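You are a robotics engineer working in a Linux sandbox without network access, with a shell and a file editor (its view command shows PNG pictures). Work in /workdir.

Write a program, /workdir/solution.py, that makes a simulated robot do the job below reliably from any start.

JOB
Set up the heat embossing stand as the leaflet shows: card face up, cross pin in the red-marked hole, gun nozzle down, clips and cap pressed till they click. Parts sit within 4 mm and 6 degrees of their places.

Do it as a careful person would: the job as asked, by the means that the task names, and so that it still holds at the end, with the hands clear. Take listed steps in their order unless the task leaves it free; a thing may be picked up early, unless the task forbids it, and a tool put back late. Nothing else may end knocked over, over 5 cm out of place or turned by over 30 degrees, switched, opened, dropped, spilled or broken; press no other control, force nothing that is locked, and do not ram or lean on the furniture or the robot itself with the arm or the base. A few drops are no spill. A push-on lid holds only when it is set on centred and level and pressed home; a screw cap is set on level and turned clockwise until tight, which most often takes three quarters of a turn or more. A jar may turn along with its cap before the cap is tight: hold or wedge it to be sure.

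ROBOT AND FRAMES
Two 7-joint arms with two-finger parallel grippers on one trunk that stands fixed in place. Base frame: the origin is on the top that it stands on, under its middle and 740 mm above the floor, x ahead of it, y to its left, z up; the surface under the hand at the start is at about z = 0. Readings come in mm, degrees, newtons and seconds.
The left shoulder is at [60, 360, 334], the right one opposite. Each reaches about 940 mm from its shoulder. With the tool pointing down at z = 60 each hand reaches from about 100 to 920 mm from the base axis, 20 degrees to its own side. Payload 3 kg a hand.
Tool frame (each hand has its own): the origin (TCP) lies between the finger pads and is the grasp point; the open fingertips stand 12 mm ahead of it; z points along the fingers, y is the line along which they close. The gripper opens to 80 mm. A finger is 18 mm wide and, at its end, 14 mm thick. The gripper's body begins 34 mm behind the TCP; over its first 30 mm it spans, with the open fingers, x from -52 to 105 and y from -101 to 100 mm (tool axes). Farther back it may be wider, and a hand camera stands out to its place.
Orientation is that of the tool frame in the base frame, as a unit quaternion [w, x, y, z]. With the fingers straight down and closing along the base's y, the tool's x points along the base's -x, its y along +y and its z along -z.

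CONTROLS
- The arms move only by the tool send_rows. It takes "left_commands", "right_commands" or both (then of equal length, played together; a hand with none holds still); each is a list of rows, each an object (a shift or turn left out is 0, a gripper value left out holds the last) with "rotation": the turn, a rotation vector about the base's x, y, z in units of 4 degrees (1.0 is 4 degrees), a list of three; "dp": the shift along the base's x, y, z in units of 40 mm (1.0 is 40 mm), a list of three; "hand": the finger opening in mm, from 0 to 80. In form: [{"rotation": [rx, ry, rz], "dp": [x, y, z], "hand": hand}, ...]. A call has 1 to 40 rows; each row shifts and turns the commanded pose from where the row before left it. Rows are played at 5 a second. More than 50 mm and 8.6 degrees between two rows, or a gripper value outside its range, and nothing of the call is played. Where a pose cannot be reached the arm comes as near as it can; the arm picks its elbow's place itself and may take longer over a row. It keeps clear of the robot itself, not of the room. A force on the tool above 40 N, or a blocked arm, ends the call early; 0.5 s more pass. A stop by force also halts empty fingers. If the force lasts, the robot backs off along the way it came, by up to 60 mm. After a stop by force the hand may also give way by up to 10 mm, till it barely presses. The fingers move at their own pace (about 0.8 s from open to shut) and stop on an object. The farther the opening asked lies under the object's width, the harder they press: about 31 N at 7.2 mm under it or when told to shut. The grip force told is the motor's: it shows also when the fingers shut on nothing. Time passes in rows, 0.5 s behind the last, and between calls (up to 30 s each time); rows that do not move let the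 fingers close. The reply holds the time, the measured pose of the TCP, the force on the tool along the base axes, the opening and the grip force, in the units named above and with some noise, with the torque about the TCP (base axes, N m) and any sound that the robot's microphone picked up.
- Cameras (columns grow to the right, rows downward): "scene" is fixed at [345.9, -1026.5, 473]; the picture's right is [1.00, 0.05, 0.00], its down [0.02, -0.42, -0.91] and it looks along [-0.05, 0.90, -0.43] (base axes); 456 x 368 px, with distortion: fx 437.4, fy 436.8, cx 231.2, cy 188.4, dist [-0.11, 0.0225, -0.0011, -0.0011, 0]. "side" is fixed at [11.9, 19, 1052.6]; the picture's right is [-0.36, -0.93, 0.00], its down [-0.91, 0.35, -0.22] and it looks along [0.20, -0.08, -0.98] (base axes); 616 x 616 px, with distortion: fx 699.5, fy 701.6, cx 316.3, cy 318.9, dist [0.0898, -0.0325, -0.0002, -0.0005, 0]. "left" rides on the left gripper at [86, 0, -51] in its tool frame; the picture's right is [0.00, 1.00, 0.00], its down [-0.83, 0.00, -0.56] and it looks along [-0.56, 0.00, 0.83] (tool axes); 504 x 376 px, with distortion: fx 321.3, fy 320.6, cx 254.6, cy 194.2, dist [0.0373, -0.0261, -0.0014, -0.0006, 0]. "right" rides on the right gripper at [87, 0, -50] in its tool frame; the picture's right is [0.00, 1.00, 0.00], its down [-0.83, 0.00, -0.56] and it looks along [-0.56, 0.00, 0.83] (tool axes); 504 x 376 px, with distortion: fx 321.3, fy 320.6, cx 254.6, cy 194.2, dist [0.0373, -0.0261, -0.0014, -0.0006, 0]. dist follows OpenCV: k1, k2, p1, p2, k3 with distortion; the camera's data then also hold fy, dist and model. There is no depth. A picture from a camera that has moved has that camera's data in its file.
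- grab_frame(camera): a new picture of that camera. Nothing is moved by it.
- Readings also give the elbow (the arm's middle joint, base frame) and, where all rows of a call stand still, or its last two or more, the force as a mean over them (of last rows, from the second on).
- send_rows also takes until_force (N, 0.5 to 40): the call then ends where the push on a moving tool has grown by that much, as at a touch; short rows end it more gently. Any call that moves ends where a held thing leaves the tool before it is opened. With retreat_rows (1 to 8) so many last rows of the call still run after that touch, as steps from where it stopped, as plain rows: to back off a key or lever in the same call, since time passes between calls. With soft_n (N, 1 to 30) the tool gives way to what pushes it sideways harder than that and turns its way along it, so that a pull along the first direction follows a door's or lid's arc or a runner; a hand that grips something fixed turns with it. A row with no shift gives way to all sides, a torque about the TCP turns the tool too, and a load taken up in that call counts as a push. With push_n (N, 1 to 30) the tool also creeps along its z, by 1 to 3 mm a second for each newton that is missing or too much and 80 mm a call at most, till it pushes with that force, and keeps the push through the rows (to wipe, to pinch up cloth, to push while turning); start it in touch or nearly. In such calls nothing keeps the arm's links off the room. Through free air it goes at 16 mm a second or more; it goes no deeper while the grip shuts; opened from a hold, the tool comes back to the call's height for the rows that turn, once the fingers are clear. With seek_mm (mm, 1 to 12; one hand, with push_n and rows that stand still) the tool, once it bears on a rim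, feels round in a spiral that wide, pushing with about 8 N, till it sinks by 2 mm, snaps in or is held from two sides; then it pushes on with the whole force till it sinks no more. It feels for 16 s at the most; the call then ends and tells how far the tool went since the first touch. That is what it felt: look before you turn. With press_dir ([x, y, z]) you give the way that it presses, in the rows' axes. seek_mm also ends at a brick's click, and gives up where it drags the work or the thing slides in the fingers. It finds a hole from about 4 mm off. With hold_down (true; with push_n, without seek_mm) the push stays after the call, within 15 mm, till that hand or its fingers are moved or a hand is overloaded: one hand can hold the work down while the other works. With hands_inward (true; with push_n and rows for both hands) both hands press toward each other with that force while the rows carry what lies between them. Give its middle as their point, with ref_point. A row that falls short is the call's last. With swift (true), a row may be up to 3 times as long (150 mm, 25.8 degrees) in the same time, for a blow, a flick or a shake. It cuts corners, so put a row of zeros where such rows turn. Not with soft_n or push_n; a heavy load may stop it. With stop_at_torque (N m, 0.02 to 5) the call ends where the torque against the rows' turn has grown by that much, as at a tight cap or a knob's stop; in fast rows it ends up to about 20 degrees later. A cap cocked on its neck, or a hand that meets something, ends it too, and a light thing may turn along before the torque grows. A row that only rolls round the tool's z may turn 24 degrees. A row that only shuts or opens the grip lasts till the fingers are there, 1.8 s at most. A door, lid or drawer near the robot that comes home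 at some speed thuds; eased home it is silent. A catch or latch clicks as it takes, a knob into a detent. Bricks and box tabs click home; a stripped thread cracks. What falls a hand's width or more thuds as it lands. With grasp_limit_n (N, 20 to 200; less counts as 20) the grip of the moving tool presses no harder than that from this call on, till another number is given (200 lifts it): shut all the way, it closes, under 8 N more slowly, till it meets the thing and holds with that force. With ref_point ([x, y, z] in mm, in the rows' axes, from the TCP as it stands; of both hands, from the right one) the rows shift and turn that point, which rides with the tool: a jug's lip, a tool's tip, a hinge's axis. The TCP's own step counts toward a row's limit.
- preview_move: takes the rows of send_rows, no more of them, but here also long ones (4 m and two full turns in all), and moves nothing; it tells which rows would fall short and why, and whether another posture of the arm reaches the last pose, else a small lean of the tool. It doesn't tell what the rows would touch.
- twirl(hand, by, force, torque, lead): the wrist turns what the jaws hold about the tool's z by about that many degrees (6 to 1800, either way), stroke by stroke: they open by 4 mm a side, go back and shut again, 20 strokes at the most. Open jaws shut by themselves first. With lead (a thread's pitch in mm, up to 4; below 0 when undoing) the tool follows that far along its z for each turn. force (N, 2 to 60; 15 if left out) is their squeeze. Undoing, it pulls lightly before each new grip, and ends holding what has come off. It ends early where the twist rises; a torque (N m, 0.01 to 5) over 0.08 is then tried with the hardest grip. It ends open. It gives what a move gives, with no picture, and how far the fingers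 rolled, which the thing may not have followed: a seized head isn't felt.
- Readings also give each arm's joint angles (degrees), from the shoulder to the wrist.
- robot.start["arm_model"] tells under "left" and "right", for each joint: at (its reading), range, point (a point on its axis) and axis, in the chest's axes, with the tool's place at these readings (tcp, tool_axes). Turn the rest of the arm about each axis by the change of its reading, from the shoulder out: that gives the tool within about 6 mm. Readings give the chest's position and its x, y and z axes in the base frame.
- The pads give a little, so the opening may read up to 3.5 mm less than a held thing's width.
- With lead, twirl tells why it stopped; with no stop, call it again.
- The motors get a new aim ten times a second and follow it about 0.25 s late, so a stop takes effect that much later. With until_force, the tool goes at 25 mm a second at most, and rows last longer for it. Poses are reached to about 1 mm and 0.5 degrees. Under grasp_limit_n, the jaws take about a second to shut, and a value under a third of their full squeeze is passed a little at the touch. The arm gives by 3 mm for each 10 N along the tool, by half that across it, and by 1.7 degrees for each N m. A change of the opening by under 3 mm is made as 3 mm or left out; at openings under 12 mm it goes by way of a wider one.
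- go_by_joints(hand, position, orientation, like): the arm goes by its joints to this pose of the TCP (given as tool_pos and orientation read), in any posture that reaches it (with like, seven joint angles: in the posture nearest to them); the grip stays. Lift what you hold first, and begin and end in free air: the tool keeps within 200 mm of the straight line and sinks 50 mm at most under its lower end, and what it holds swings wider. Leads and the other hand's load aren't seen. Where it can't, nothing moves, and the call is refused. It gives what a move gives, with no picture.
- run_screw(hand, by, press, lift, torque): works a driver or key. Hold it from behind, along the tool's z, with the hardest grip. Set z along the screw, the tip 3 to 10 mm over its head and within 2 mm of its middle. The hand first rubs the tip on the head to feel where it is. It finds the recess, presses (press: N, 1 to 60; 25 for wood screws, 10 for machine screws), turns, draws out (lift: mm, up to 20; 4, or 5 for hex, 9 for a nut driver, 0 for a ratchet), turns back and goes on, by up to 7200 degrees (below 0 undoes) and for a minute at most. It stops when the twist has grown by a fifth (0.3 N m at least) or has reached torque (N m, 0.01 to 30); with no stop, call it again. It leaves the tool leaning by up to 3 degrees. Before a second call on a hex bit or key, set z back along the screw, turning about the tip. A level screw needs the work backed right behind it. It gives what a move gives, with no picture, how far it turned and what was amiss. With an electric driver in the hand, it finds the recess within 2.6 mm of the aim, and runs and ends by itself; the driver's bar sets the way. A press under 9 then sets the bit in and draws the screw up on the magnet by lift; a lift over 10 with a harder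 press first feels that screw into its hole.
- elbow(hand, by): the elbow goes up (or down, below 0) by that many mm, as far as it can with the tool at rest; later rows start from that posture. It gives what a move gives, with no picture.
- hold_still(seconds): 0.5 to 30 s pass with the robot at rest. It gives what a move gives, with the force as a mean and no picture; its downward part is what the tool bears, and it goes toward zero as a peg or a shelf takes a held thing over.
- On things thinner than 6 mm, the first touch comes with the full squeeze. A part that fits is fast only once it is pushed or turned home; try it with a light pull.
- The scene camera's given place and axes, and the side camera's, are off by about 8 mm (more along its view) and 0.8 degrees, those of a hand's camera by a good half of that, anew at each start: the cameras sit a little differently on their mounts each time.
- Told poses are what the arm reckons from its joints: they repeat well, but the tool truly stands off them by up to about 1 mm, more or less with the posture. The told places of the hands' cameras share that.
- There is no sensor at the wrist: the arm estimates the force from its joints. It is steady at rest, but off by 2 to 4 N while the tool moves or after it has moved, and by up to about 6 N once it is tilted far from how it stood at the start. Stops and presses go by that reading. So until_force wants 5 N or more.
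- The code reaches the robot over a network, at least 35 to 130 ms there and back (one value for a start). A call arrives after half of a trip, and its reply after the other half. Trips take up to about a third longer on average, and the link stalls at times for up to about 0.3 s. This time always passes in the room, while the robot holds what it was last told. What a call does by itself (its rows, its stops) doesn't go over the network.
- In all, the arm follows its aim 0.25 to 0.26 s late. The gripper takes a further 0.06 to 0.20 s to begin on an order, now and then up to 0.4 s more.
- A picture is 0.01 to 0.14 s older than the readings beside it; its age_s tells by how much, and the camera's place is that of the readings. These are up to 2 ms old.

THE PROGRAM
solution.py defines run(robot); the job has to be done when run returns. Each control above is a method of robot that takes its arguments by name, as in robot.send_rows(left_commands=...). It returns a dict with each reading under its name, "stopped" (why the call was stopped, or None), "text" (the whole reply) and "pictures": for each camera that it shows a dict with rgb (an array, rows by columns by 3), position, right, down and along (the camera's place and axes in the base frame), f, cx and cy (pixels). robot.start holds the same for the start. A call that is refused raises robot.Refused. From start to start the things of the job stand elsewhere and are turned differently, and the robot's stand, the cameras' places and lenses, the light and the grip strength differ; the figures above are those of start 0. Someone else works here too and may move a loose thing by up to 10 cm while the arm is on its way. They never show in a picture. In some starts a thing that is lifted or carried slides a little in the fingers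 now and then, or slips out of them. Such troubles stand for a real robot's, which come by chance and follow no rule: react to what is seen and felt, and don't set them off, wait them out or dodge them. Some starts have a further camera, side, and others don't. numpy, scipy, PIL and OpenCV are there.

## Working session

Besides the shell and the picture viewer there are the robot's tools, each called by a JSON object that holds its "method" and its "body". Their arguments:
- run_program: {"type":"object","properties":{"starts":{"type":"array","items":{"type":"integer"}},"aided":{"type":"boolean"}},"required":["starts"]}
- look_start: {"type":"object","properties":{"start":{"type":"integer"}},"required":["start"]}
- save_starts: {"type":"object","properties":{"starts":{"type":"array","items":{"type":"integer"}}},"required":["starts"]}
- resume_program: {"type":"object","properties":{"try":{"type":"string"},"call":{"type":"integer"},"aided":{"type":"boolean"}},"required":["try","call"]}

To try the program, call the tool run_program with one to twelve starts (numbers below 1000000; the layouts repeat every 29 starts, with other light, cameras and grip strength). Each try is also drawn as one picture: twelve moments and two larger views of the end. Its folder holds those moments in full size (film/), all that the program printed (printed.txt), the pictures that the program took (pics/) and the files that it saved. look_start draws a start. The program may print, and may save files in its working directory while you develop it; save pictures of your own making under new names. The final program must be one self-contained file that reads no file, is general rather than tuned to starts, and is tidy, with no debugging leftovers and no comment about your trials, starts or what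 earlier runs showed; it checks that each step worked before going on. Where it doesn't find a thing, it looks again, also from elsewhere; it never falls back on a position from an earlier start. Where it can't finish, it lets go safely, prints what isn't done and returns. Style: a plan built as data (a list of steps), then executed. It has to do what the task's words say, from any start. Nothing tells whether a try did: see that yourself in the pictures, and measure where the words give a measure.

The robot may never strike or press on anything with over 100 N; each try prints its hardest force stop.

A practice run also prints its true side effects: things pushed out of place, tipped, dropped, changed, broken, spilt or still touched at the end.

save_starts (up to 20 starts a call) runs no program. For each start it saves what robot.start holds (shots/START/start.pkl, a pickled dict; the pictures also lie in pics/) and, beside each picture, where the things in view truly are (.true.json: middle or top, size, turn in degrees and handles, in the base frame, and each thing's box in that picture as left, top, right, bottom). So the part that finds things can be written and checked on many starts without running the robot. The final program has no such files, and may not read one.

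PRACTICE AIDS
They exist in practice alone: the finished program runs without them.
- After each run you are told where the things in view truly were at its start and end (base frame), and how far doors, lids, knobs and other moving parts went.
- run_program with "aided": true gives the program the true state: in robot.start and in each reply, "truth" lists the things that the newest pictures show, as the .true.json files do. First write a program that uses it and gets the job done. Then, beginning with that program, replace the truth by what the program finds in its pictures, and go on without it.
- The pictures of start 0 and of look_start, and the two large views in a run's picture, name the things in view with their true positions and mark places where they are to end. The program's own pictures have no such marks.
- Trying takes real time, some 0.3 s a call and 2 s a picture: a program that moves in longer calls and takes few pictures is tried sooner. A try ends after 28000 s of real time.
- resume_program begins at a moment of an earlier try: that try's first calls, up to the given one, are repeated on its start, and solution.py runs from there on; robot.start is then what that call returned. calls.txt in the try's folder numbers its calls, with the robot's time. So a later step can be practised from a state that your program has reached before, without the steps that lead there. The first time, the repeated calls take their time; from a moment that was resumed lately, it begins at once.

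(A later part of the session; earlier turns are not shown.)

View /workdir/v/s.png

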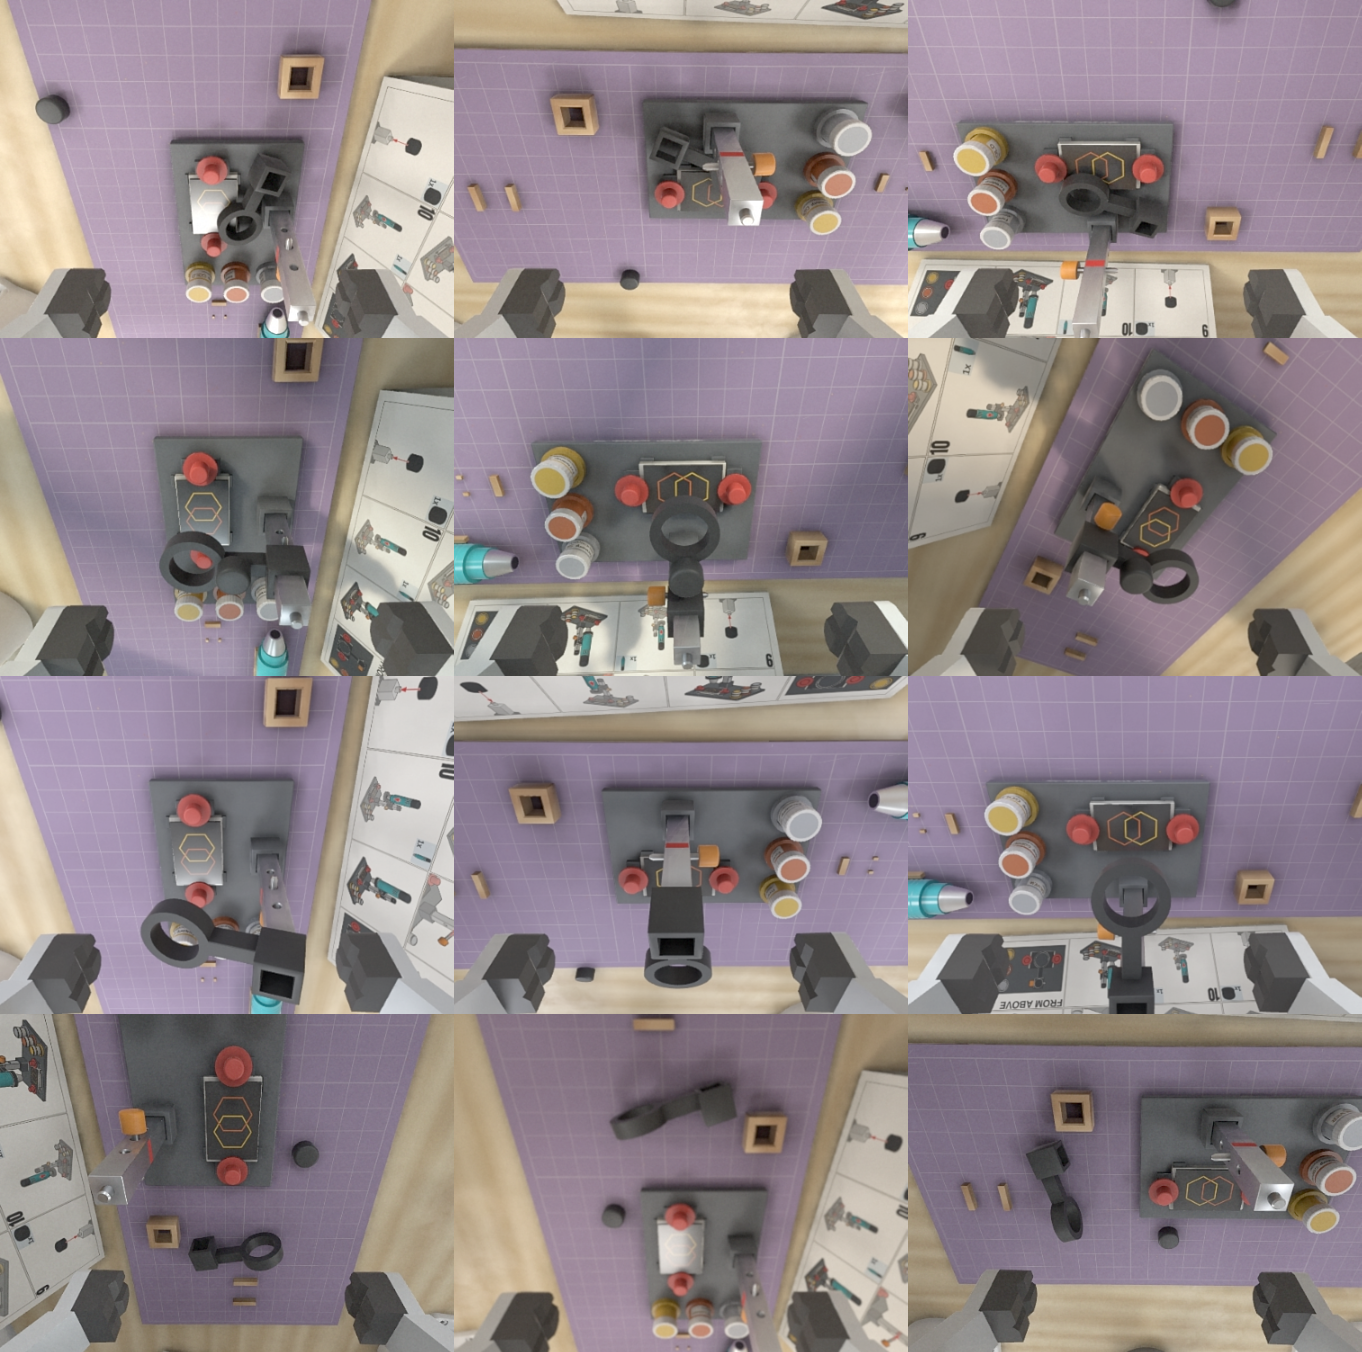

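```bash
cd /workdir; wc -l src/*.py; cat dbg.py; cat build.py
```

```text
  294 src/a_geometry.py
  187 src/b_shapes.py
  275 src/c_vision.py
  139 src/d_finding.py
  186 src/e_arm.py
  199 src/f_scene.py
  217 src/g_planning.py
  332 src/h_skills.py
  109 src/i_plan.py
 1938 total


# ======== DEBUG
PROFILE = False
DROPS = 3
import time as _time, traceback as _tb
np.set_printoptions(precision=1, suppress=True, linewidth=200)
_T = {'truth': [], 't': 0, 'n': 0, 'seen': set()}
_NAMES = {'tile': 'white tile', 'card': 'powdered card', 'column': 'square column', 'pin': 'cross pin', 'holder': 'holder arm', 'cap': 'column cap',
          'gun': 'heat gun', 'first clip': 'red clip', 'second clip': 'red clip', 'base': 'stand base'}
def _err(part):
    if part.lost: return 'lost'
    key = _NAMES.get(part.name, part.name.replace(' pot', ' powder pot'))
    c = [t for t in _T['truth'] if key in t['name']]
    if not c: return f'at{part.body.middle} lean {angle(part.body.pose[:3,2],Z):.1f}'
    t = min(c, key=lambda t: distance(part.body.middle, t['centre']))
    return f"e{part.body.middle - t['centre']} lean {angle(part.body.pose[:3,2],-Z if part.name=='pin' else Z):.1f}/{t['tilt']}" + (f" yaw {np.degrees(np.arctan2(part.body.pose[1,0],part.body.pose[0,0])):.1f}/{t['yaw']:.0f}" if len(getattr(part.kind,'spins',()))<3 else '')
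def _log(*a): open('log.txt', 'a').write(' '.join(f"[{_T['n']} {_T['t']:.0f}] {' '.join(map(str, a))}".split()).replace('[ ', '[') + '\n')
_print = print
def print(*a): _log('PRINT', *a); _print(*a)
class _Robot:
    def __init__(s, r): s.r = r; s.start = r.start; s.Refused = r.Refused; _T['truth'] = r.start.get('truth', [])
    def __getattr__(s, k):
        def call(**kw):
            _T['n'] += 1
            rep = getattr(s.r, k)(**kw)
            if k == 'grab_frame': new = rep.get('truth', []); _T['truth'] = new + [t for t in _T['truth'] if not any(n['name'] == t['name'] for n in new)]
            _T['t'] = rep.get('t', _T['t']); old = _T.get('rep'); _T['rep'] = rep if 'left_elbow' in rep else old
            if 'left_elbow' in rep: _T['elbow'] = np.maximum(_T.get('elbow', -999), [rep['left_elbow'][1], -rep['right_elbow'][1], -min(rep['left_elbow'][2], rep['right_elbow'][2])])
            if 'left_elbow' in rep and k != 'preview_move' and rep['left_elbow'][1] > 432: _log('    WIDE', k, np.round(rep['left_elbow']), np.round(rep['left_tool_pos']), np.round(rep['left_joint angles']))
            if k == 'go_by_joints': h = kw['hand']; _log('    joints', h, np.round(old[h + '_joint angles']), '->', np.round(rep[h + '_joint angles']), round(rep['t'] - old['t'], 1), 's', np.round(rep[h + '_tool_pos']))
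            if k == 'elbow': h = kw['hand']; _log('    elbow', h, np.round(old[h + '_elbow']), '->', np.round(rep[h + '_elbow']), np.round(rep[h + '_joint angles']), 'tool moved', round(distance(np.array(old[h + '_tool_pos']), rep[h + '_tool_pos']), 1))
            for key in rep:
                if key not in s.start and key not in ('truth',):
                    if 'hand out of reach' in key and k == 'elbow' or key.startswith(('stops so far', 'hardest press', 'taken', 'stopped in')) or 'allow a turn' in key or 'mean force' in key: continue
                    if 'force on the tool' not in key and (k != 'preview_move' or 'short' in key): _log('   ', k, key, '=', str(rep[key])[:150], *([rep['left_contact_force'][2], rep['right_contact_force'][2]] if key == 'heard' else []))
            if rep.get('stopped') and 'as much as was asked' not in rep['stopped']: _log('    STOPPED', rep['stopped'][:160])
            return rep
        return call
def _wrap(owner, name, after):
    f = owner[name] if isinstance(owner, dict) else getattr(owner, name)
    def g(*a, **k):
        t0 = _time.process_time(); r = f(*a, **k); _T['cpu'] = _time.process_time() - t0; after(r, *a, **k); return r
    owner.__setitem__(name, g) if isinstance(owner, dict) else setattr(owner, name, g)
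def _tool(p): return f"{p[:3,3].round()} tilt {angle(p[:3,2],-Z):.0f} cam {np.degrees(np.arctan2(p[1,0],p[0,0])):.0f}"
def _leg(r, scene, part, place, *a):
    r and _log('leg', part.name, r.arm.name, _tool(r.taking), '->', _tool(r.leaving), 'STAGE' if r.place is not place else '', f"{_T['cpu']:.1f}s")
_wrap(globals(), 'best_leg', _leg)
_wrap(Scene, 'refine', lambda r, s, p, v: _log('  refine', '' if r else 'NO', p.name, _err(p), f"{agreement(p.body,[v],s.others(p)):.2f}", len(p.views)))
_wrap(Scene, 'track', lambda r, s, v: _log('  track', *[f"{p.name} {_err(p)} {agreement(p.body,v,s.others(p)):.2f} |" for p in (s.base, *[q for q in s.parts.values() if q.place and q.kind.play])]))
_wrap(Scene, 'confirm', lambda r, s, p, v: _log('  confirm', 'ok' if r else 'NO', p.name, _err(p), f"{agreement(p.body,v,s.others(p)):.2f}"))
_wrap(Scene, 'measure_load', lambda r, s, arm, v: _log('  load', arm.load.name, _err(arm.load), f"{agreement(arm.load.body,[v],s.others(arm.load)):.2f}"))
_REC = []; _VIEWS = []
def _rec(tag, s, p, v):
    _REC.append(dict(tag=tag, n=_T['n'], name=p.name, view=v.index, mount=v.mount.pose, tool=v.tool, gap=v.gap,
                     poses={q.name: q.body.pose for q in (s.base, *s.parts.values()) if not q.lost}, truth=_T['truth']))
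def _look(v, arm): v.index = len(_VIEWS); _VIEWS.append(dict(tool=v.tool, gap=v.gap, mount=v.mount))
_wrap(Arm, 'look', _look)
_wrap(Scene, 'refine', lambda r, s, p, v: _rec('refine', s, p, v))
_wrap(Scene, 'track', lambda r, s, v: v and _rec('track', s, s.base, v[-1]))
_wrap(Scene, 'confirm', lambda r, s, p, v: v and _rec('confirm', s, p, v[-1]))
_wrap(Scene, 'measure_load', lambda r, s, arm, v: _rec('load', s, arm.load, v))
_wrap(Scene, "note", lambda r, s, p, *a: _log('  find', p.name, _err(p)))
def _feel(r, arm, pose, *a, **k):
    rep = _T['rep']; r and _log('  feel', 'touch' if r else 'free', arm.pose[:3,3] - pose[:3,3], 'F', rep[arm.name + '_contact_force'], 'gap', arm.gap)
_wrap(Arm, 'feel', _feel)
_wrap(globals(), 'feel_home', lambda r, *a: _log(f'  short {r:.1f}'))
_wrap(Arm, 'wiggle', lambda r, arm, *a: _log('  wiggle', arm.pose[:3,3], _T['rep'][arm.name + '_contact_force']))
_wrap(Arm, 'shut', lambda r, arm, *a: _log('  shut', arm.gap, np.round(_T['rep'][arm.name + '_joint angles']), np.round(posture(arm.side, arm.pose)) - [0,0,0,45]))
_wrap(Arm, 'settle', lambda r, arm, pose, *a: _log('  settle', arm.pose[:3,3] - pose[:3,3], np.round(_T['rep'][arm.name + '_joint angles']), np.round(posture(arm.side, arm.pose)) - [0,0,0,45]))
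_make_plan = make_plan
def make_plan(scene, views):
    import pickle
    plan = _make_plan(scene, views)
    return [s for s in plan if not ONLY or any(k in s.part.name for k in ONLY)]
_run = run
def run(robot):
    import cProfile, resource; pr = cProfile.Profile(_time.process_time) if PROFILE else None
    try: pr.runcall(_run, _Robot(robot)) if pr else _run(_Robot(robot))
    except Exception as e: _log('EXC', repr(e) if isinstance(e, Trouble) else _tb.format_exc()[-700:])
    import pickle; pickle.dump(dict(rec=_REC, views=[{**v, 'mount': v['mount'].pose} for v in _VIEWS]), open('rec.pkl', 'wb'))
    pr and pr.dump_stats('prof.out')
    _log('cpu', round(_time.process_time()), 'MB', resource.getrusage(0).ru_maxrss // 1000, 'elbow', _T['elbow'].round())
_inspect = inspect
def inspect(scene): _log('inspect'); _inspect(scene)
_follow = Arm.follow
def _dropping(arm, poses, opening=None):
    import inspect as _i
    if 'drops' not in _T:
        rng = _T['rng'] = np.random.default_rng(int(abs(arm.robot.start['left_tool_pos'][1]) * 10) + DROPS)
        pool = DROP_POOL or list(KINDS); _T['drops'] = list(rng.choice(pool, min(DROPS, len(pool)), replace=False)); DROPS and _log('PRINT drops', *_T['drops'])
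    key = arm.load and arm.load.name.replace('first ', '').replace('second ', '')
    if key in _T['drops'] and len(poses) > 3 and 'travel' in [f.function for f in _i.stack()[:4]]:
        _T['drops'].remove(key); k = _T['rng'].integers(1, len(poses) + 1); _follow(arm, poses[:k]); part = arm.load
        _log('PRINT forced drop', key, (arm.pose @ part.in_hand)[:3, 3].round())
        arm.load = None; arm.send([{'hand': arm.gap + 6}, {}, {}, {}]); arm.load = part; arm.shut()
        return _follow(arm, poses[k:] or poses[-1:])
    _follow(arm, poses, opening)
Arm.follow = _dropping
DROP_POOL = ["cap", "holder", "gun", "column"]
import sys,glob
s=''.join(open(f).read() for f in sorted(glob.glob('/workdir/src/*.py')))
if 'final' not in sys.argv: s+=open('/workdir/dbg.py').read()+f'ONLY = {sys.argv[1:]}\n'
compile(s,'s','exec'); open('/workdir/solution.py','w').write(s); print(len(s.split('\n')),'lines')
```

```bash
cd /workdir; cat src/a_geometry.py src/b_shapes.py
```

```text
"""Set up the heat embossing stand as its leaflet shows.

Every part is described by a few prisms. The hand cameras find it by its colour and measure it by
fitting the edges of those prisms; the same prisms serve to plan grips and paths that touch nothing
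else. Lengths are in mm, angles in degrees, forces in N; poses are 4 x 4 matrices in the base frame.
"""
import itertools
from contextlib import suppress
from copy import copy
from dataclasses import dataclass, field, replace
from functools import cache, cached_property

import cv2
import numpy as np
from scipy.spatial.transform import Rotation

X, Y, Z = np.eye(3)


class Trouble(Exception):
    """A step did not work; the text says what was seen or felt."""


# ---------------------------------------------------------------- poses

def unit(vectors):
    return vectors / np.maximum(np.linalg.norm(vectors, axis=-1, keepdims=True), 1e-9)


def dot(a, b):
    return (a * b).sum(-1)


def frame(rotation, position):
    pose = np.eye(4)
    pose[:3, :3], pose[:3, 3] = rotation, position
    return pose


def shift(vector):
    return frame(np.eye(3), vector)


def turn(vector, about=(0, 0, 0)):
    """The turn by a rotation vector about a point."""
    rotation = Rotation.from_rotvec(np.radians(vector)).as_matrix()
    return frame(rotation, about - rotation @ about)


def inverse(pose):
    return frame(pose[:3, :3].T, -pose[:3, 3] @ pose[:3, :3])


def carry(pose, points):
    """Points of a frame as seen from outside it; for a stack of poses, once for each."""
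    points = np.asarray(points)
    offset = pose[..., :3, 3] if points.ndim == 1 else pose[..., None, :3, 3]
    return points @ np.swapaxes(pose[..., :3, :3], -1, -2) + offset


def turn_between(start, end):
    return np.degrees(Rotation.from_matrix(end[:3, :3] @ start[:3, :3].T).as_rotvec())


def angle(a, b):
    return np.degrees(np.arccos(np.clip(dot(a, b), -1, 1)))


def swing(a, b):
    """The shortest rotation vector that takes direction a to direction b."""
    return unit(np.cross(a, b) + 1e-7 * Y) * angle(a, b)


def distance(a, b):
    return np.linalg.norm(a - b, axis=-1)


# ---------------------------------------------------------------- shapes

@dataclass(eq=False)
class Prism:
    """A box (size along x, y) or a round body (diameter at foot, top) along its part's z."""
    round: bool
    size: tuple
    heights: tuple
    paint: str = None
    at: tuple = (0, 0)
    bore: float = 0
    bevel: float = 0
    edges: str = "top foot side"

    @cached_property
    def middle(self):
        return np.array([*self.at, np.mean(self.heights)])

    @cached_property
    def half(self):
        across = [max(self.size)] * 2 if self.round else self.size
        return np.array([*across, np.ptp(self.heights)]) / 2

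    def outline(self, share, step, bore=False):
        """Points and outward normals round the prism at a share of its height."""
        z = self.heights[0] + share * np.ptp(self.heights)
        a, b = np.array((self.bore, self.bore) if bore else self.size) / 2
        if self.round:
            radius = a + share * (b - a)
            turns = np.linspace(0, 2 * np.pi, max(10, int(6.3 * radius / step)), endpoint=False)
            normals = np.c_[np.cos(turns), np.sin(turns), 0 * turns]
            points = radius * normals
        else:
            points, normals = [], []
            for normal, along, out, half in ((X, Y, a, b), (Y, X, b, a)):
                count = int(2 * half / step) + 1
                run = (np.arange(count)[:, None] - (count - 1) / 2) * 2 * half / (count + 0.4)
                for sign in (1, -1):
                    points.append(sign * out * normal + run * along)
                    normals.append(np.tile(sign * normal, (count, 1)))
            points, normals = np.vstack(points), np.vstack(normals)
        return points + [*self.at, z], -normals if bore else normals

    def skin(self, step):
        """Points all over the surface."""
        shares = np.linspace(0, 1, int(2 * self.half[2] / step) + 2)
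        points = [self.outline(share, step)[0] for share in shares]
        inner = self.bore / 2 / self.half[0]
        count = int((1 - inner) * min(self.half[:2]) / step) + 1
        for share, scale in itertools.product((0, 1), (np.arange(count) + 0.5) / count):
            scale = inner + (1 - inner) * scale
            rim = self.outline(share, step / scale)[0]
            points.append(self.middle + (rim - self.middle) * [scale, scale, 1])
        return np.vstack(points)

    def contour(self, eye, step):
        """Points and tangents of the edges that may show, and whether each is an outline."""
        found = []
        for name, share, up in (("top", 1, Z), ("foot", 0, -Z)):
            for bore in {False, self.bore > 0} if name in self.edges else ():
                points, normals = self.outline(share, step, bore)
                tangents, rays = np.cross(normals, up), eye - points
                outer = (dot(normals, rays) > 0) != (rays @ up > 0)
                if self.bevel and not bore:
                    bulge = unit(np.cross(tangents, rays))
                    bulge *= np.sign(dot(bulge, normals + up))[:, None]
                    bulge = np.where(outer[:, None], bulge, unit(normals + up))
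                    points = points + self.bevel * (bulge - normals - up)
                keep = outer | (self.bevel < 1.2) | bore
                found.append((points[keep], tangents[keep], outer[keep]))
        if "side" in self.edges:
            height = 2 * self.half[2]
            count = int(height / step) + 1
            shares = 0.5 + ((np.arange(count)[:, None] + 0.5) / count - 0.5) * (0.9 - 2 * self.bevel / height)
            axis = np.array([*self.at, self.heights[0]]) + shares * height * Z
            eye = eye - [*self.at, self.heights[0]]
            if self.round:
                foot, slope = self.size[0] / 2, (self.size[1] - self.size[0]) / 2 / height
                share = (foot + slope * eye[2]) / max(np.hypot(*eye[:2]), 1e-6)
                for sign in (1, -1) if abs(share) < 0.99 else ():
                    heading = np.arctan2(eye[1], eye[0]) + sign * np.arccos(share)
                    out = np.array([np.cos(heading), np.sin(heading), 0])
                    found.append((axis + (foot + slope * height * shares) * out,
                                  np.tile(unit(Z + slope * out), (count, 1)), np.full(count, True)))
            else:
                for signs in itertools.product((1, -1), repeat=2):
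                    facing = eye[:2] * signs > self.half[:2]
                    found.append((axis + [*(self.half[:2] * signs), 0], np.tile(Z, (count, 1)),
                                  np.full(count, facing[0] != facing[1])))
        return found

    def crossing(self, starts, rays, half):
        """Where rays enter and leave an endless prism of this kind and half size."""
        if self.round:
            a, b = dot(rays, rays), dot(starts, rays)
            root = np.sqrt(np.maximum(b * b - a * (dot(starts, starts) - half[0] ** 2), 0))
            return (-b - root) / a, (-b + root) / a
        low, high = (-half - starts) / rays, (half - starts) / rays
        return np.minimum(low, high).max(1), np.maximum(low, high).min(1)

    def hides(self, points, eye, grow):
        """Which of the points the prism, grown by so much, hides from the eye."""
        starts, rays = points - self.middle, eye - points + 1e-7
        half = self.half + grow - 0.35 * self.bevel
        if self.round:
            half[:2] -= np.ptp(self.size) / 2
        low, high = (-half[2] - starts[:, 2]) / rays[:, 2], (half[2] - starts[:, 2]) / rays[:, 2]
        enter, leave = self.crossing(starts[:, :2], rays[:, :2], half[:2])
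        enter = np.maximum(np.maximum(enter, np.minimum(low, high)), 0)
        leave = np.minimum(np.minimum(leave, np.maximum(low, high)), 1)
        hidden = leave > enter
        if self.bore:
            low, high = self.crossing(starts[:, :2], rays[:, :2], np.full(2, self.bore / 2 - grow))
            hidden &= (low > enter) | (high < leave)
        return hidden

    def gap(self, points):
        """The distance of points from the prism, below zero within it."""
        over = np.abs(points - self.middle)
        if self.round:
            over = np.c_[np.hypot(over[:, 0], over[:, 1]), over[:, 2]] - self.half[1:]
        else:
            over = over - self.half
        return np.linalg.norm(np.maximum(over, 0), axis=1) + np.minimum(over.max(1), 0)


def box(length, width, low, high, paint=None, **more):
    return Prism(False, (length, width), (low, high), paint, **more)


def tube(diameter, low, high, paint=None, top=None, **more):
    return Prism(True, (diameter, top or diameter), (low, high), paint, **more)


def hexagon(middle, radius):
    """Points and tangents along the sides of a flat hexagon, in the form of a contour."""
    normals = np.repeat([turn(heading * Z)[:3, 1] for heading in range(0, 360, 60)], 4, 0)
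    tangents = np.cross(normals, Z)
    shares = np.tile([-0.36, -0.12, 0.12, 0.36], 6)[:, None]
    return middle + radius * (normals + shares * tangents), tangents, np.full(len(normals), False)


@dataclass(eq=False)
class Shape:
    """Prisms, and the edges of what is printed on them."""
    prisms: list
    marks: tuple = ()

    @cached_property
    def bounds(self):
        return (np.min([p.middle - p.half for p in self.prisms], 0),
                np.max([p.middle + p.half for p in self.prisms], 0))

    @cached_property
    def middle(self):
        return np.mean(self.bounds, 0)

    @cached_property
    def radius(self):
        return distance(*self.bounds) / 2

    @cached_property
    def step(self):
        return 1.5 + self.radius / 25

    @cached_property
    def skin(self):
        """Points on the surface and the paint at each."""
        skins = [(prism.skin(2 * self.step), prism.paint) for prism in self.prisms]
        return (np.vstack([points for points, _ in skins]),
                np.concatenate([[paint or ""] * len(points) for points, paint in skins]))

    def contour(self, eye):
        found = [edge for prism in self.prisms for edge in prism.contour(eye, self.step)]
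        return [np.concatenate(column) for column in zip(*found, *self.marks)]

    def hides(self, points, eye, grow):
        return np.any([prism.hides(points, eye, grow) for prism in self.prisms], 0)

    def gap(self, points):
        return np.min([prism.gap(points) for prism in self.prisms], 0)


@dataclass(eq=False)
class Body:
    """A shape at a pose."""
    shape: Shape
    pose: np.ndarray

    @property
    def middle(self):
        return carry(self.pose, self.shape.middle)

    @property
    def points(self):
        return carry(self.pose, self.shape.skin[0])

    def moved(self, motion):
        return Body(self.shape, motion @ self.pose)

    def hides(self, points, eye, grow):
        back = inverse(self.pose)
        return self.shape.hides(carry(back, points), carry(back, eye), grow)

    def gap(self, points):
        """The distance of points from the body, below zero within it."""
        return self.shape.gap(carry(inverse(self.pose), points))

    def close(self, points, reach):
        """The indices of the points that may lie within reach of the body."""
        middle, half = self.middle, np.abs(self.pose[:3, :3]) @ np.ptp(self.shape.bounds, axis=0) / 2 + reach
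        found = np.flatnonzero(points[:, 2] < middle[2] + half[2])
        for axis in (1, 0):
            found = found[np.abs(points[found, axis] - middle[axis]) < half[axis]]
        return found


# ---------------------------------------------------------------- the kit

PLATE = 14
RINGS = [(-50, -86), (0, -86), (50, -86)]
SEAT = (-28, 35)
STUDS = [(-28, -18), (-28, 88)]
SOCKET = (48, 35)
HOLES = [62, 87, 112]
POWDERS = ["gold", "copper", "silver"]
HOLDER_REACH = 76

BASE = Shape(
    [box(149.6, 229.2, 0, PLATE, "slate", bevel=0.8),
     box(32.6, 32.6, PLATE, 43, "slate", at=SOCKET, bore=20.8, edges="top side")]
    + [tube(42, PLATE, 21.8, at=ring, bore=33) for ring in RINGS]
    + [prism for stud in STUDS for prism in (
        box(39.7, 15.7, PLATE, 19, at=stud, edges="top"),
        tube(16, 19, 25, at=stud, edges="top"),
        tube(5.8, 25, 32, at=stud, edges="top"))]
    + [box(3, 12, PLATE, 17, at=(SEAT[0] + x, SEAT[1] + y), edges="top")
       for x in (-30.6, 30.6) for y in (-36, 36)])
TILE = Shape([box(56, 88, 0, 8, "white", bevel=0.8)])
CARD = Shape([box(54, 80, 0, 3, "black")], [hexagon((0, y, 3), radius) for y in (-9, 9) for radius in (15.75, 17.05)])
CLIP = Shape([tube(34.2, 0, 3, "red", bevel=0.6), tube(18, 3, 18, "red", bevel=2.2, edges="top side")])
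POTS = {powder: Shape([tube(32, 0, 27, powder, bevel=1.2, edges="foot side"),
                       tube(34.2, 27, 37.4, "white", bevel=0.8),
                       tube(26.8, 37, 37.6, powder, edges="top")]) for powder in POWDERS}
COLUMN = Shape([box(19.8, 19.8, 0, 150, "steel"), tube(8, 150, 157.6, "steel", edges="top side")])
PIN = Shape([tube(18, 0, 16, "orange", bevel=0.95), tube(5.6, 16, 53, "steel", edges="side"),
             tube(5.6, 53, 56, top=2, edges="top")])
HOLDER = Shape([box(30.5, 30.5, 0, 32, "black", bore=20.6),
                box(36, 13.5, 0, 15.8, "black", at=(-32.5, 0), edges="top foot"),
                tube(54, 0, 15.8, "black", at=(-HOLDER_REACH, 0), bore=37.8)])
CAP = Shape([tube(28, 0, 8, "black", bevel=1.2, edges="foot"), tube(28, 2, 16, "black", bevel=3, edges="top side")])
GUN = Shape([tube(19, 0, 26, "steel", top=33.5, edges="foot side"),
             tube(37, 26, 44, "teal", edges="foot side"), tube(46, 44, 150, "teal"),
             tube(46, 150, 190, "black", bevel=7, edges="top side")])
BOARD = Shape([box(330, 780, 0, 9, "purple", edges="top")])
LEAFLET_FOOT = Shape([box(15, 420, 0, 1, "wood", at=(-7.5, 0)), box(15, 420, 0, 1, "white", at=(7.5, 0))])
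LEAFLET = Shape([box(315, 440, -60, 4, at=(150, 0))])
LEAFLET_SLOPE = 61

BLOCK = Shape([box(37, 37, 0, 22, "wood", bore=22)])
CHOCKS = Shape([box(6, 28, 0, 3, at=(11, 0)), box(10, 22, 0, 6.5, at=(44, 0))])
RAILS = Shape([box(150, 56, 0, 7, at=(115, 0))])
RIBS = Shape([box(46, 72, 0, 6)])

# ---------------------------------------------------------------- how the parts are gripped

DOWN = turn(180 * Y)
ROUND = range(0, 360, 10)


@dataclass(eq=False)
class Grip:
    """A tool pose in a part's frame, the part's width between the fingers there, and what it costs."""
    pose: np.ndarray
    width: float
    cost: float

    @cached_property
    def in_hand(self):
        return inverse(self.pose)


def across(width, points, tilts, backs=(0,), headings=(0,), cost=0):
    """Grips that close across a part's z, tilted from it and drawn back; earlier entries of a list are better."""
    return [Grip(shift(point) @ turn(heading * Z) @ turn(tilt * Y) @ DOWN @ shift(-back * Z), width,
                 cost + 0.25 * first + 0.3 * second + 0.015 * abs(abs(tilt) - tilts[0]))
            for first, point in enumerate(points) for second, back in enumerate(backs)
            for tilt in tilts for heading in headings]


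def end_to_end(length, backs=(0,)):
    """Grips that close on the two ends of a round part."""
    return [Grip(shift(length / 2 * Z) @ turn(roll * X) @ shift(-back * Z), length, 1 + 0.3 * rank)
            for rank, back in enumerate(backs) for roll in (90, -90)]


def both_ways(*tilts):
    return [sign * tilt for tilt in tilts for sign in (1, -1)[:1 + (tilt != 0)]]


def on_axis(*heights):
    return [(0, 0, height) for height in heights]


@dataclass(eq=False)
class Kind:
    """A sort of part.

    It is laid out at one of its leans, perhaps on a rest, and looks the same after any of its spins.
    Dropped, it may also lie at one of its falls; let go at one of its tips, it settles upright.
    Its spare grips serve where the usual ones do not. In the stand it may have play and sag.
    """
    shape: Shape
    leans: tuple
    grips: list
    spares: list = ()
    spins: tuple = (0,)
    falls: tuple = ()
    tips: tuple = ()
    squeeze: float = 200
    dig: float = 0
    rest: Shape = None
    play: tuple = None
    sags: tuple = (0,)

    @property
    def lies(self):
        return self.leans + self.falls


SQUARE = range(0, 360, 90)
SIDEWAYS = both_ways(90, 78, 102, 66, 114, 54, 126)
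KINDS = {
    "gun": Kind(
        GUN, (90,), across(46, on_axis(105, 115, 95), both_ways(*range(90, 54, -5)), (0, 3)),
        across(46, on_axis(80, 135, 60, 160), SIDEWAYS, (0, 6)), ROUND, rest=RAILS),
    "holder": Kind(
        HOLDER, (0,), across(13.5, [(-31, 0, z) for z in (15, 17, 19)], both_ways(*range(0, 46, 5)), (0,), (0, 180)),
        across(30.5, on_axis(28, 35), both_ways(0, 15, 30, 45), (0,), SQUARE)
        + across(54, [(-HOLDER_REACH, 0, z) for z in (16, 20)], both_ways(0, 20, 40), (0,), range(0, 360, 20)),
        play=(0.5, 0.5, 0.5, 0.7, 1.5, 2)),
    "card": Kind(
        CARD, (0,), [grip for tilt, back in ((0, 0), (12, 1.7), (24, 2.8)) for grip in across(
            54, [(0, y, 13.1) for y in both_ways(0, 12, 23, 33)], both_ways(tilt), (back,), (90, 270), tilt / 25)],
        squeeze=20, dig=2.6, rest=RIBS),
    "tile": Kind(
        TILE, (0,), across(56, [(0, y, 13.7) for y in both_ways(0, 10, 18, 27, 34)], both_ways(*range(0, 49, 8)),
                           (0, 1, 2, 3.5), (90, 270)), spins=(0, 180)),
    "column": Kind(
        COLUMN, (0, 90), across(20, on_axis(136), both_ways(*range(0, 91, 10)), (0,), SQUARE),
        across(20, on_axis(136, 110, 80, 50, 20), SIDEWAYS + both_ways(44), (4, 7), SQUARE),
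        rest=BLOCK, play=(0.6, 0.6, 0.01, 0.01, 0.01, 1.5), sags=(0, 0.6, 1.2, 1.8, 2.4)),
    "pin": Kind(
        PIN, (90,), across(18, on_axis(8, 6), [130, 137, 123, 116, 90, -90], (5, 6.5, 8, 9.5)),
        across(18, on_axis(8, 3, 13), SIDEWAYS, (7, 10)) + across(5.6, on_axis(27, 37, 47), SIDEWAYS, (4, 6), cost=1)
        + end_to_end(56, (4, 6)), range(0, 360, 5), (0,), rest=CHOCKS),
    "clip": Kind(
        CLIP, (0,), across(18, on_axis(17, 19, 21), both_ways(*range(0, 61, 10))),
        across(18, on_axis(15, 13), both_ways(*range(0, 70, 4)), (5, 8))
        + across(34, on_axis(1.5), both_ways(*range(60, 181, 10)), (2, 6), cost=1), ROUND, (120, 180), (30, 48)),
    **{powder + " pot": Kind(
        POTS[powder], (0, 88), across(34, on_axis(31), both_ways(*range(0, 85, 6))),
        across(32, on_axis(14, 7), SIDEWAYS + both_ways(138, 150), (0, 6)) + end_to_end(37.6, (0, 8)),
        ROUND, (180,)) for powder in POWDERS},
    "cap": Kind(
        CAP, (0,), across(28, on_axis(14.5, 16.5, 18.5), both_ways(*range(0, 61, 10))),
        across(28, on_axis(10, 13), both_ways(*range(0, 70, 4)), (6, 9))
        + across(28, on_axis(5), both_ways(*range(70, 181, 10)), (3, 7)), ROUND, (90, 180), (30,))}

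# ---------------------------------------------------------------- the robot and its room

SIDES = {"left": 1, "right": -1}
SHOULDER = np.array([60, 360, 334])
PARKED_JOINTS = [0, 0, 0, 100, 0, 80, 0]
CAMERA = shift([86, 0, -50]) @ turn(-34.2 * Y) @ turn(90 * Z)
FINGERTIP = 12
PAD_CORNER = np.array([9.0, 9.35, 10.0])


def fingers(gap):
    """Both fingers in the tool frame."""
    return Shape([box(length, width, low, high, at=(0, side * (gap / 2 + out)))
                  for side in (1, -1) for length, width, out, low, high in (
                      (18, 14, 7, -7, FINGERTIP), (19, 13, 13.5, -20, -7), (21, 16, 18, -36, -20))])


PALM = Shape([box(48, 204, -60, -35), box(66, 204, -110, -60), box(28, 34, -86, -46, at=(-39, 0)),
              box(38, 28, -88, -48, at=(89, 0)), box(40, 20, -115, -74, at=(52, 0))])
WRIST = tube(110, -270, -110)
TABLE, *ROOM = [Body(Shape([prism]), np.eye(4)) for prism in (
    box(3000, 3000, -500, 0), box(1000, 3000, 0, 1000, at=(1245, 0)), box(3000, 1000, 0, 1000, at=(0, 1095)),
    tube(108, 0, 52), box(164, 62, 0, 102, at=(-9, 0)), box(122, 52, 0, 1000, at=(-50, 0)),
    *(tube(204, 0, 420, at=SHOULDER[:2] * [1, side]) for side in SIDES.values()))]


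@cache
def hand_points(gap):
    """Points on the hand in the tool frame, and the room that each one needs."""
    tips = np.vstack([prism.skin(7) for prism in fingers(gap).prisms])
    palm = np.vstack([prism.skin(14) for prism in PALM.prisms])
    palm, wrist = palm[(palm[:, 2] > -90) & (PALM.gap(palm) > -1)], WRIST.skin(30)
    return (np.vstack([tips, palm, wrist]),
            np.r_[np.interp(tips[:, 2], (-20, FINGERTIP), (3, 1)), [6] * len(palm), [12] * len(wrist)])
```

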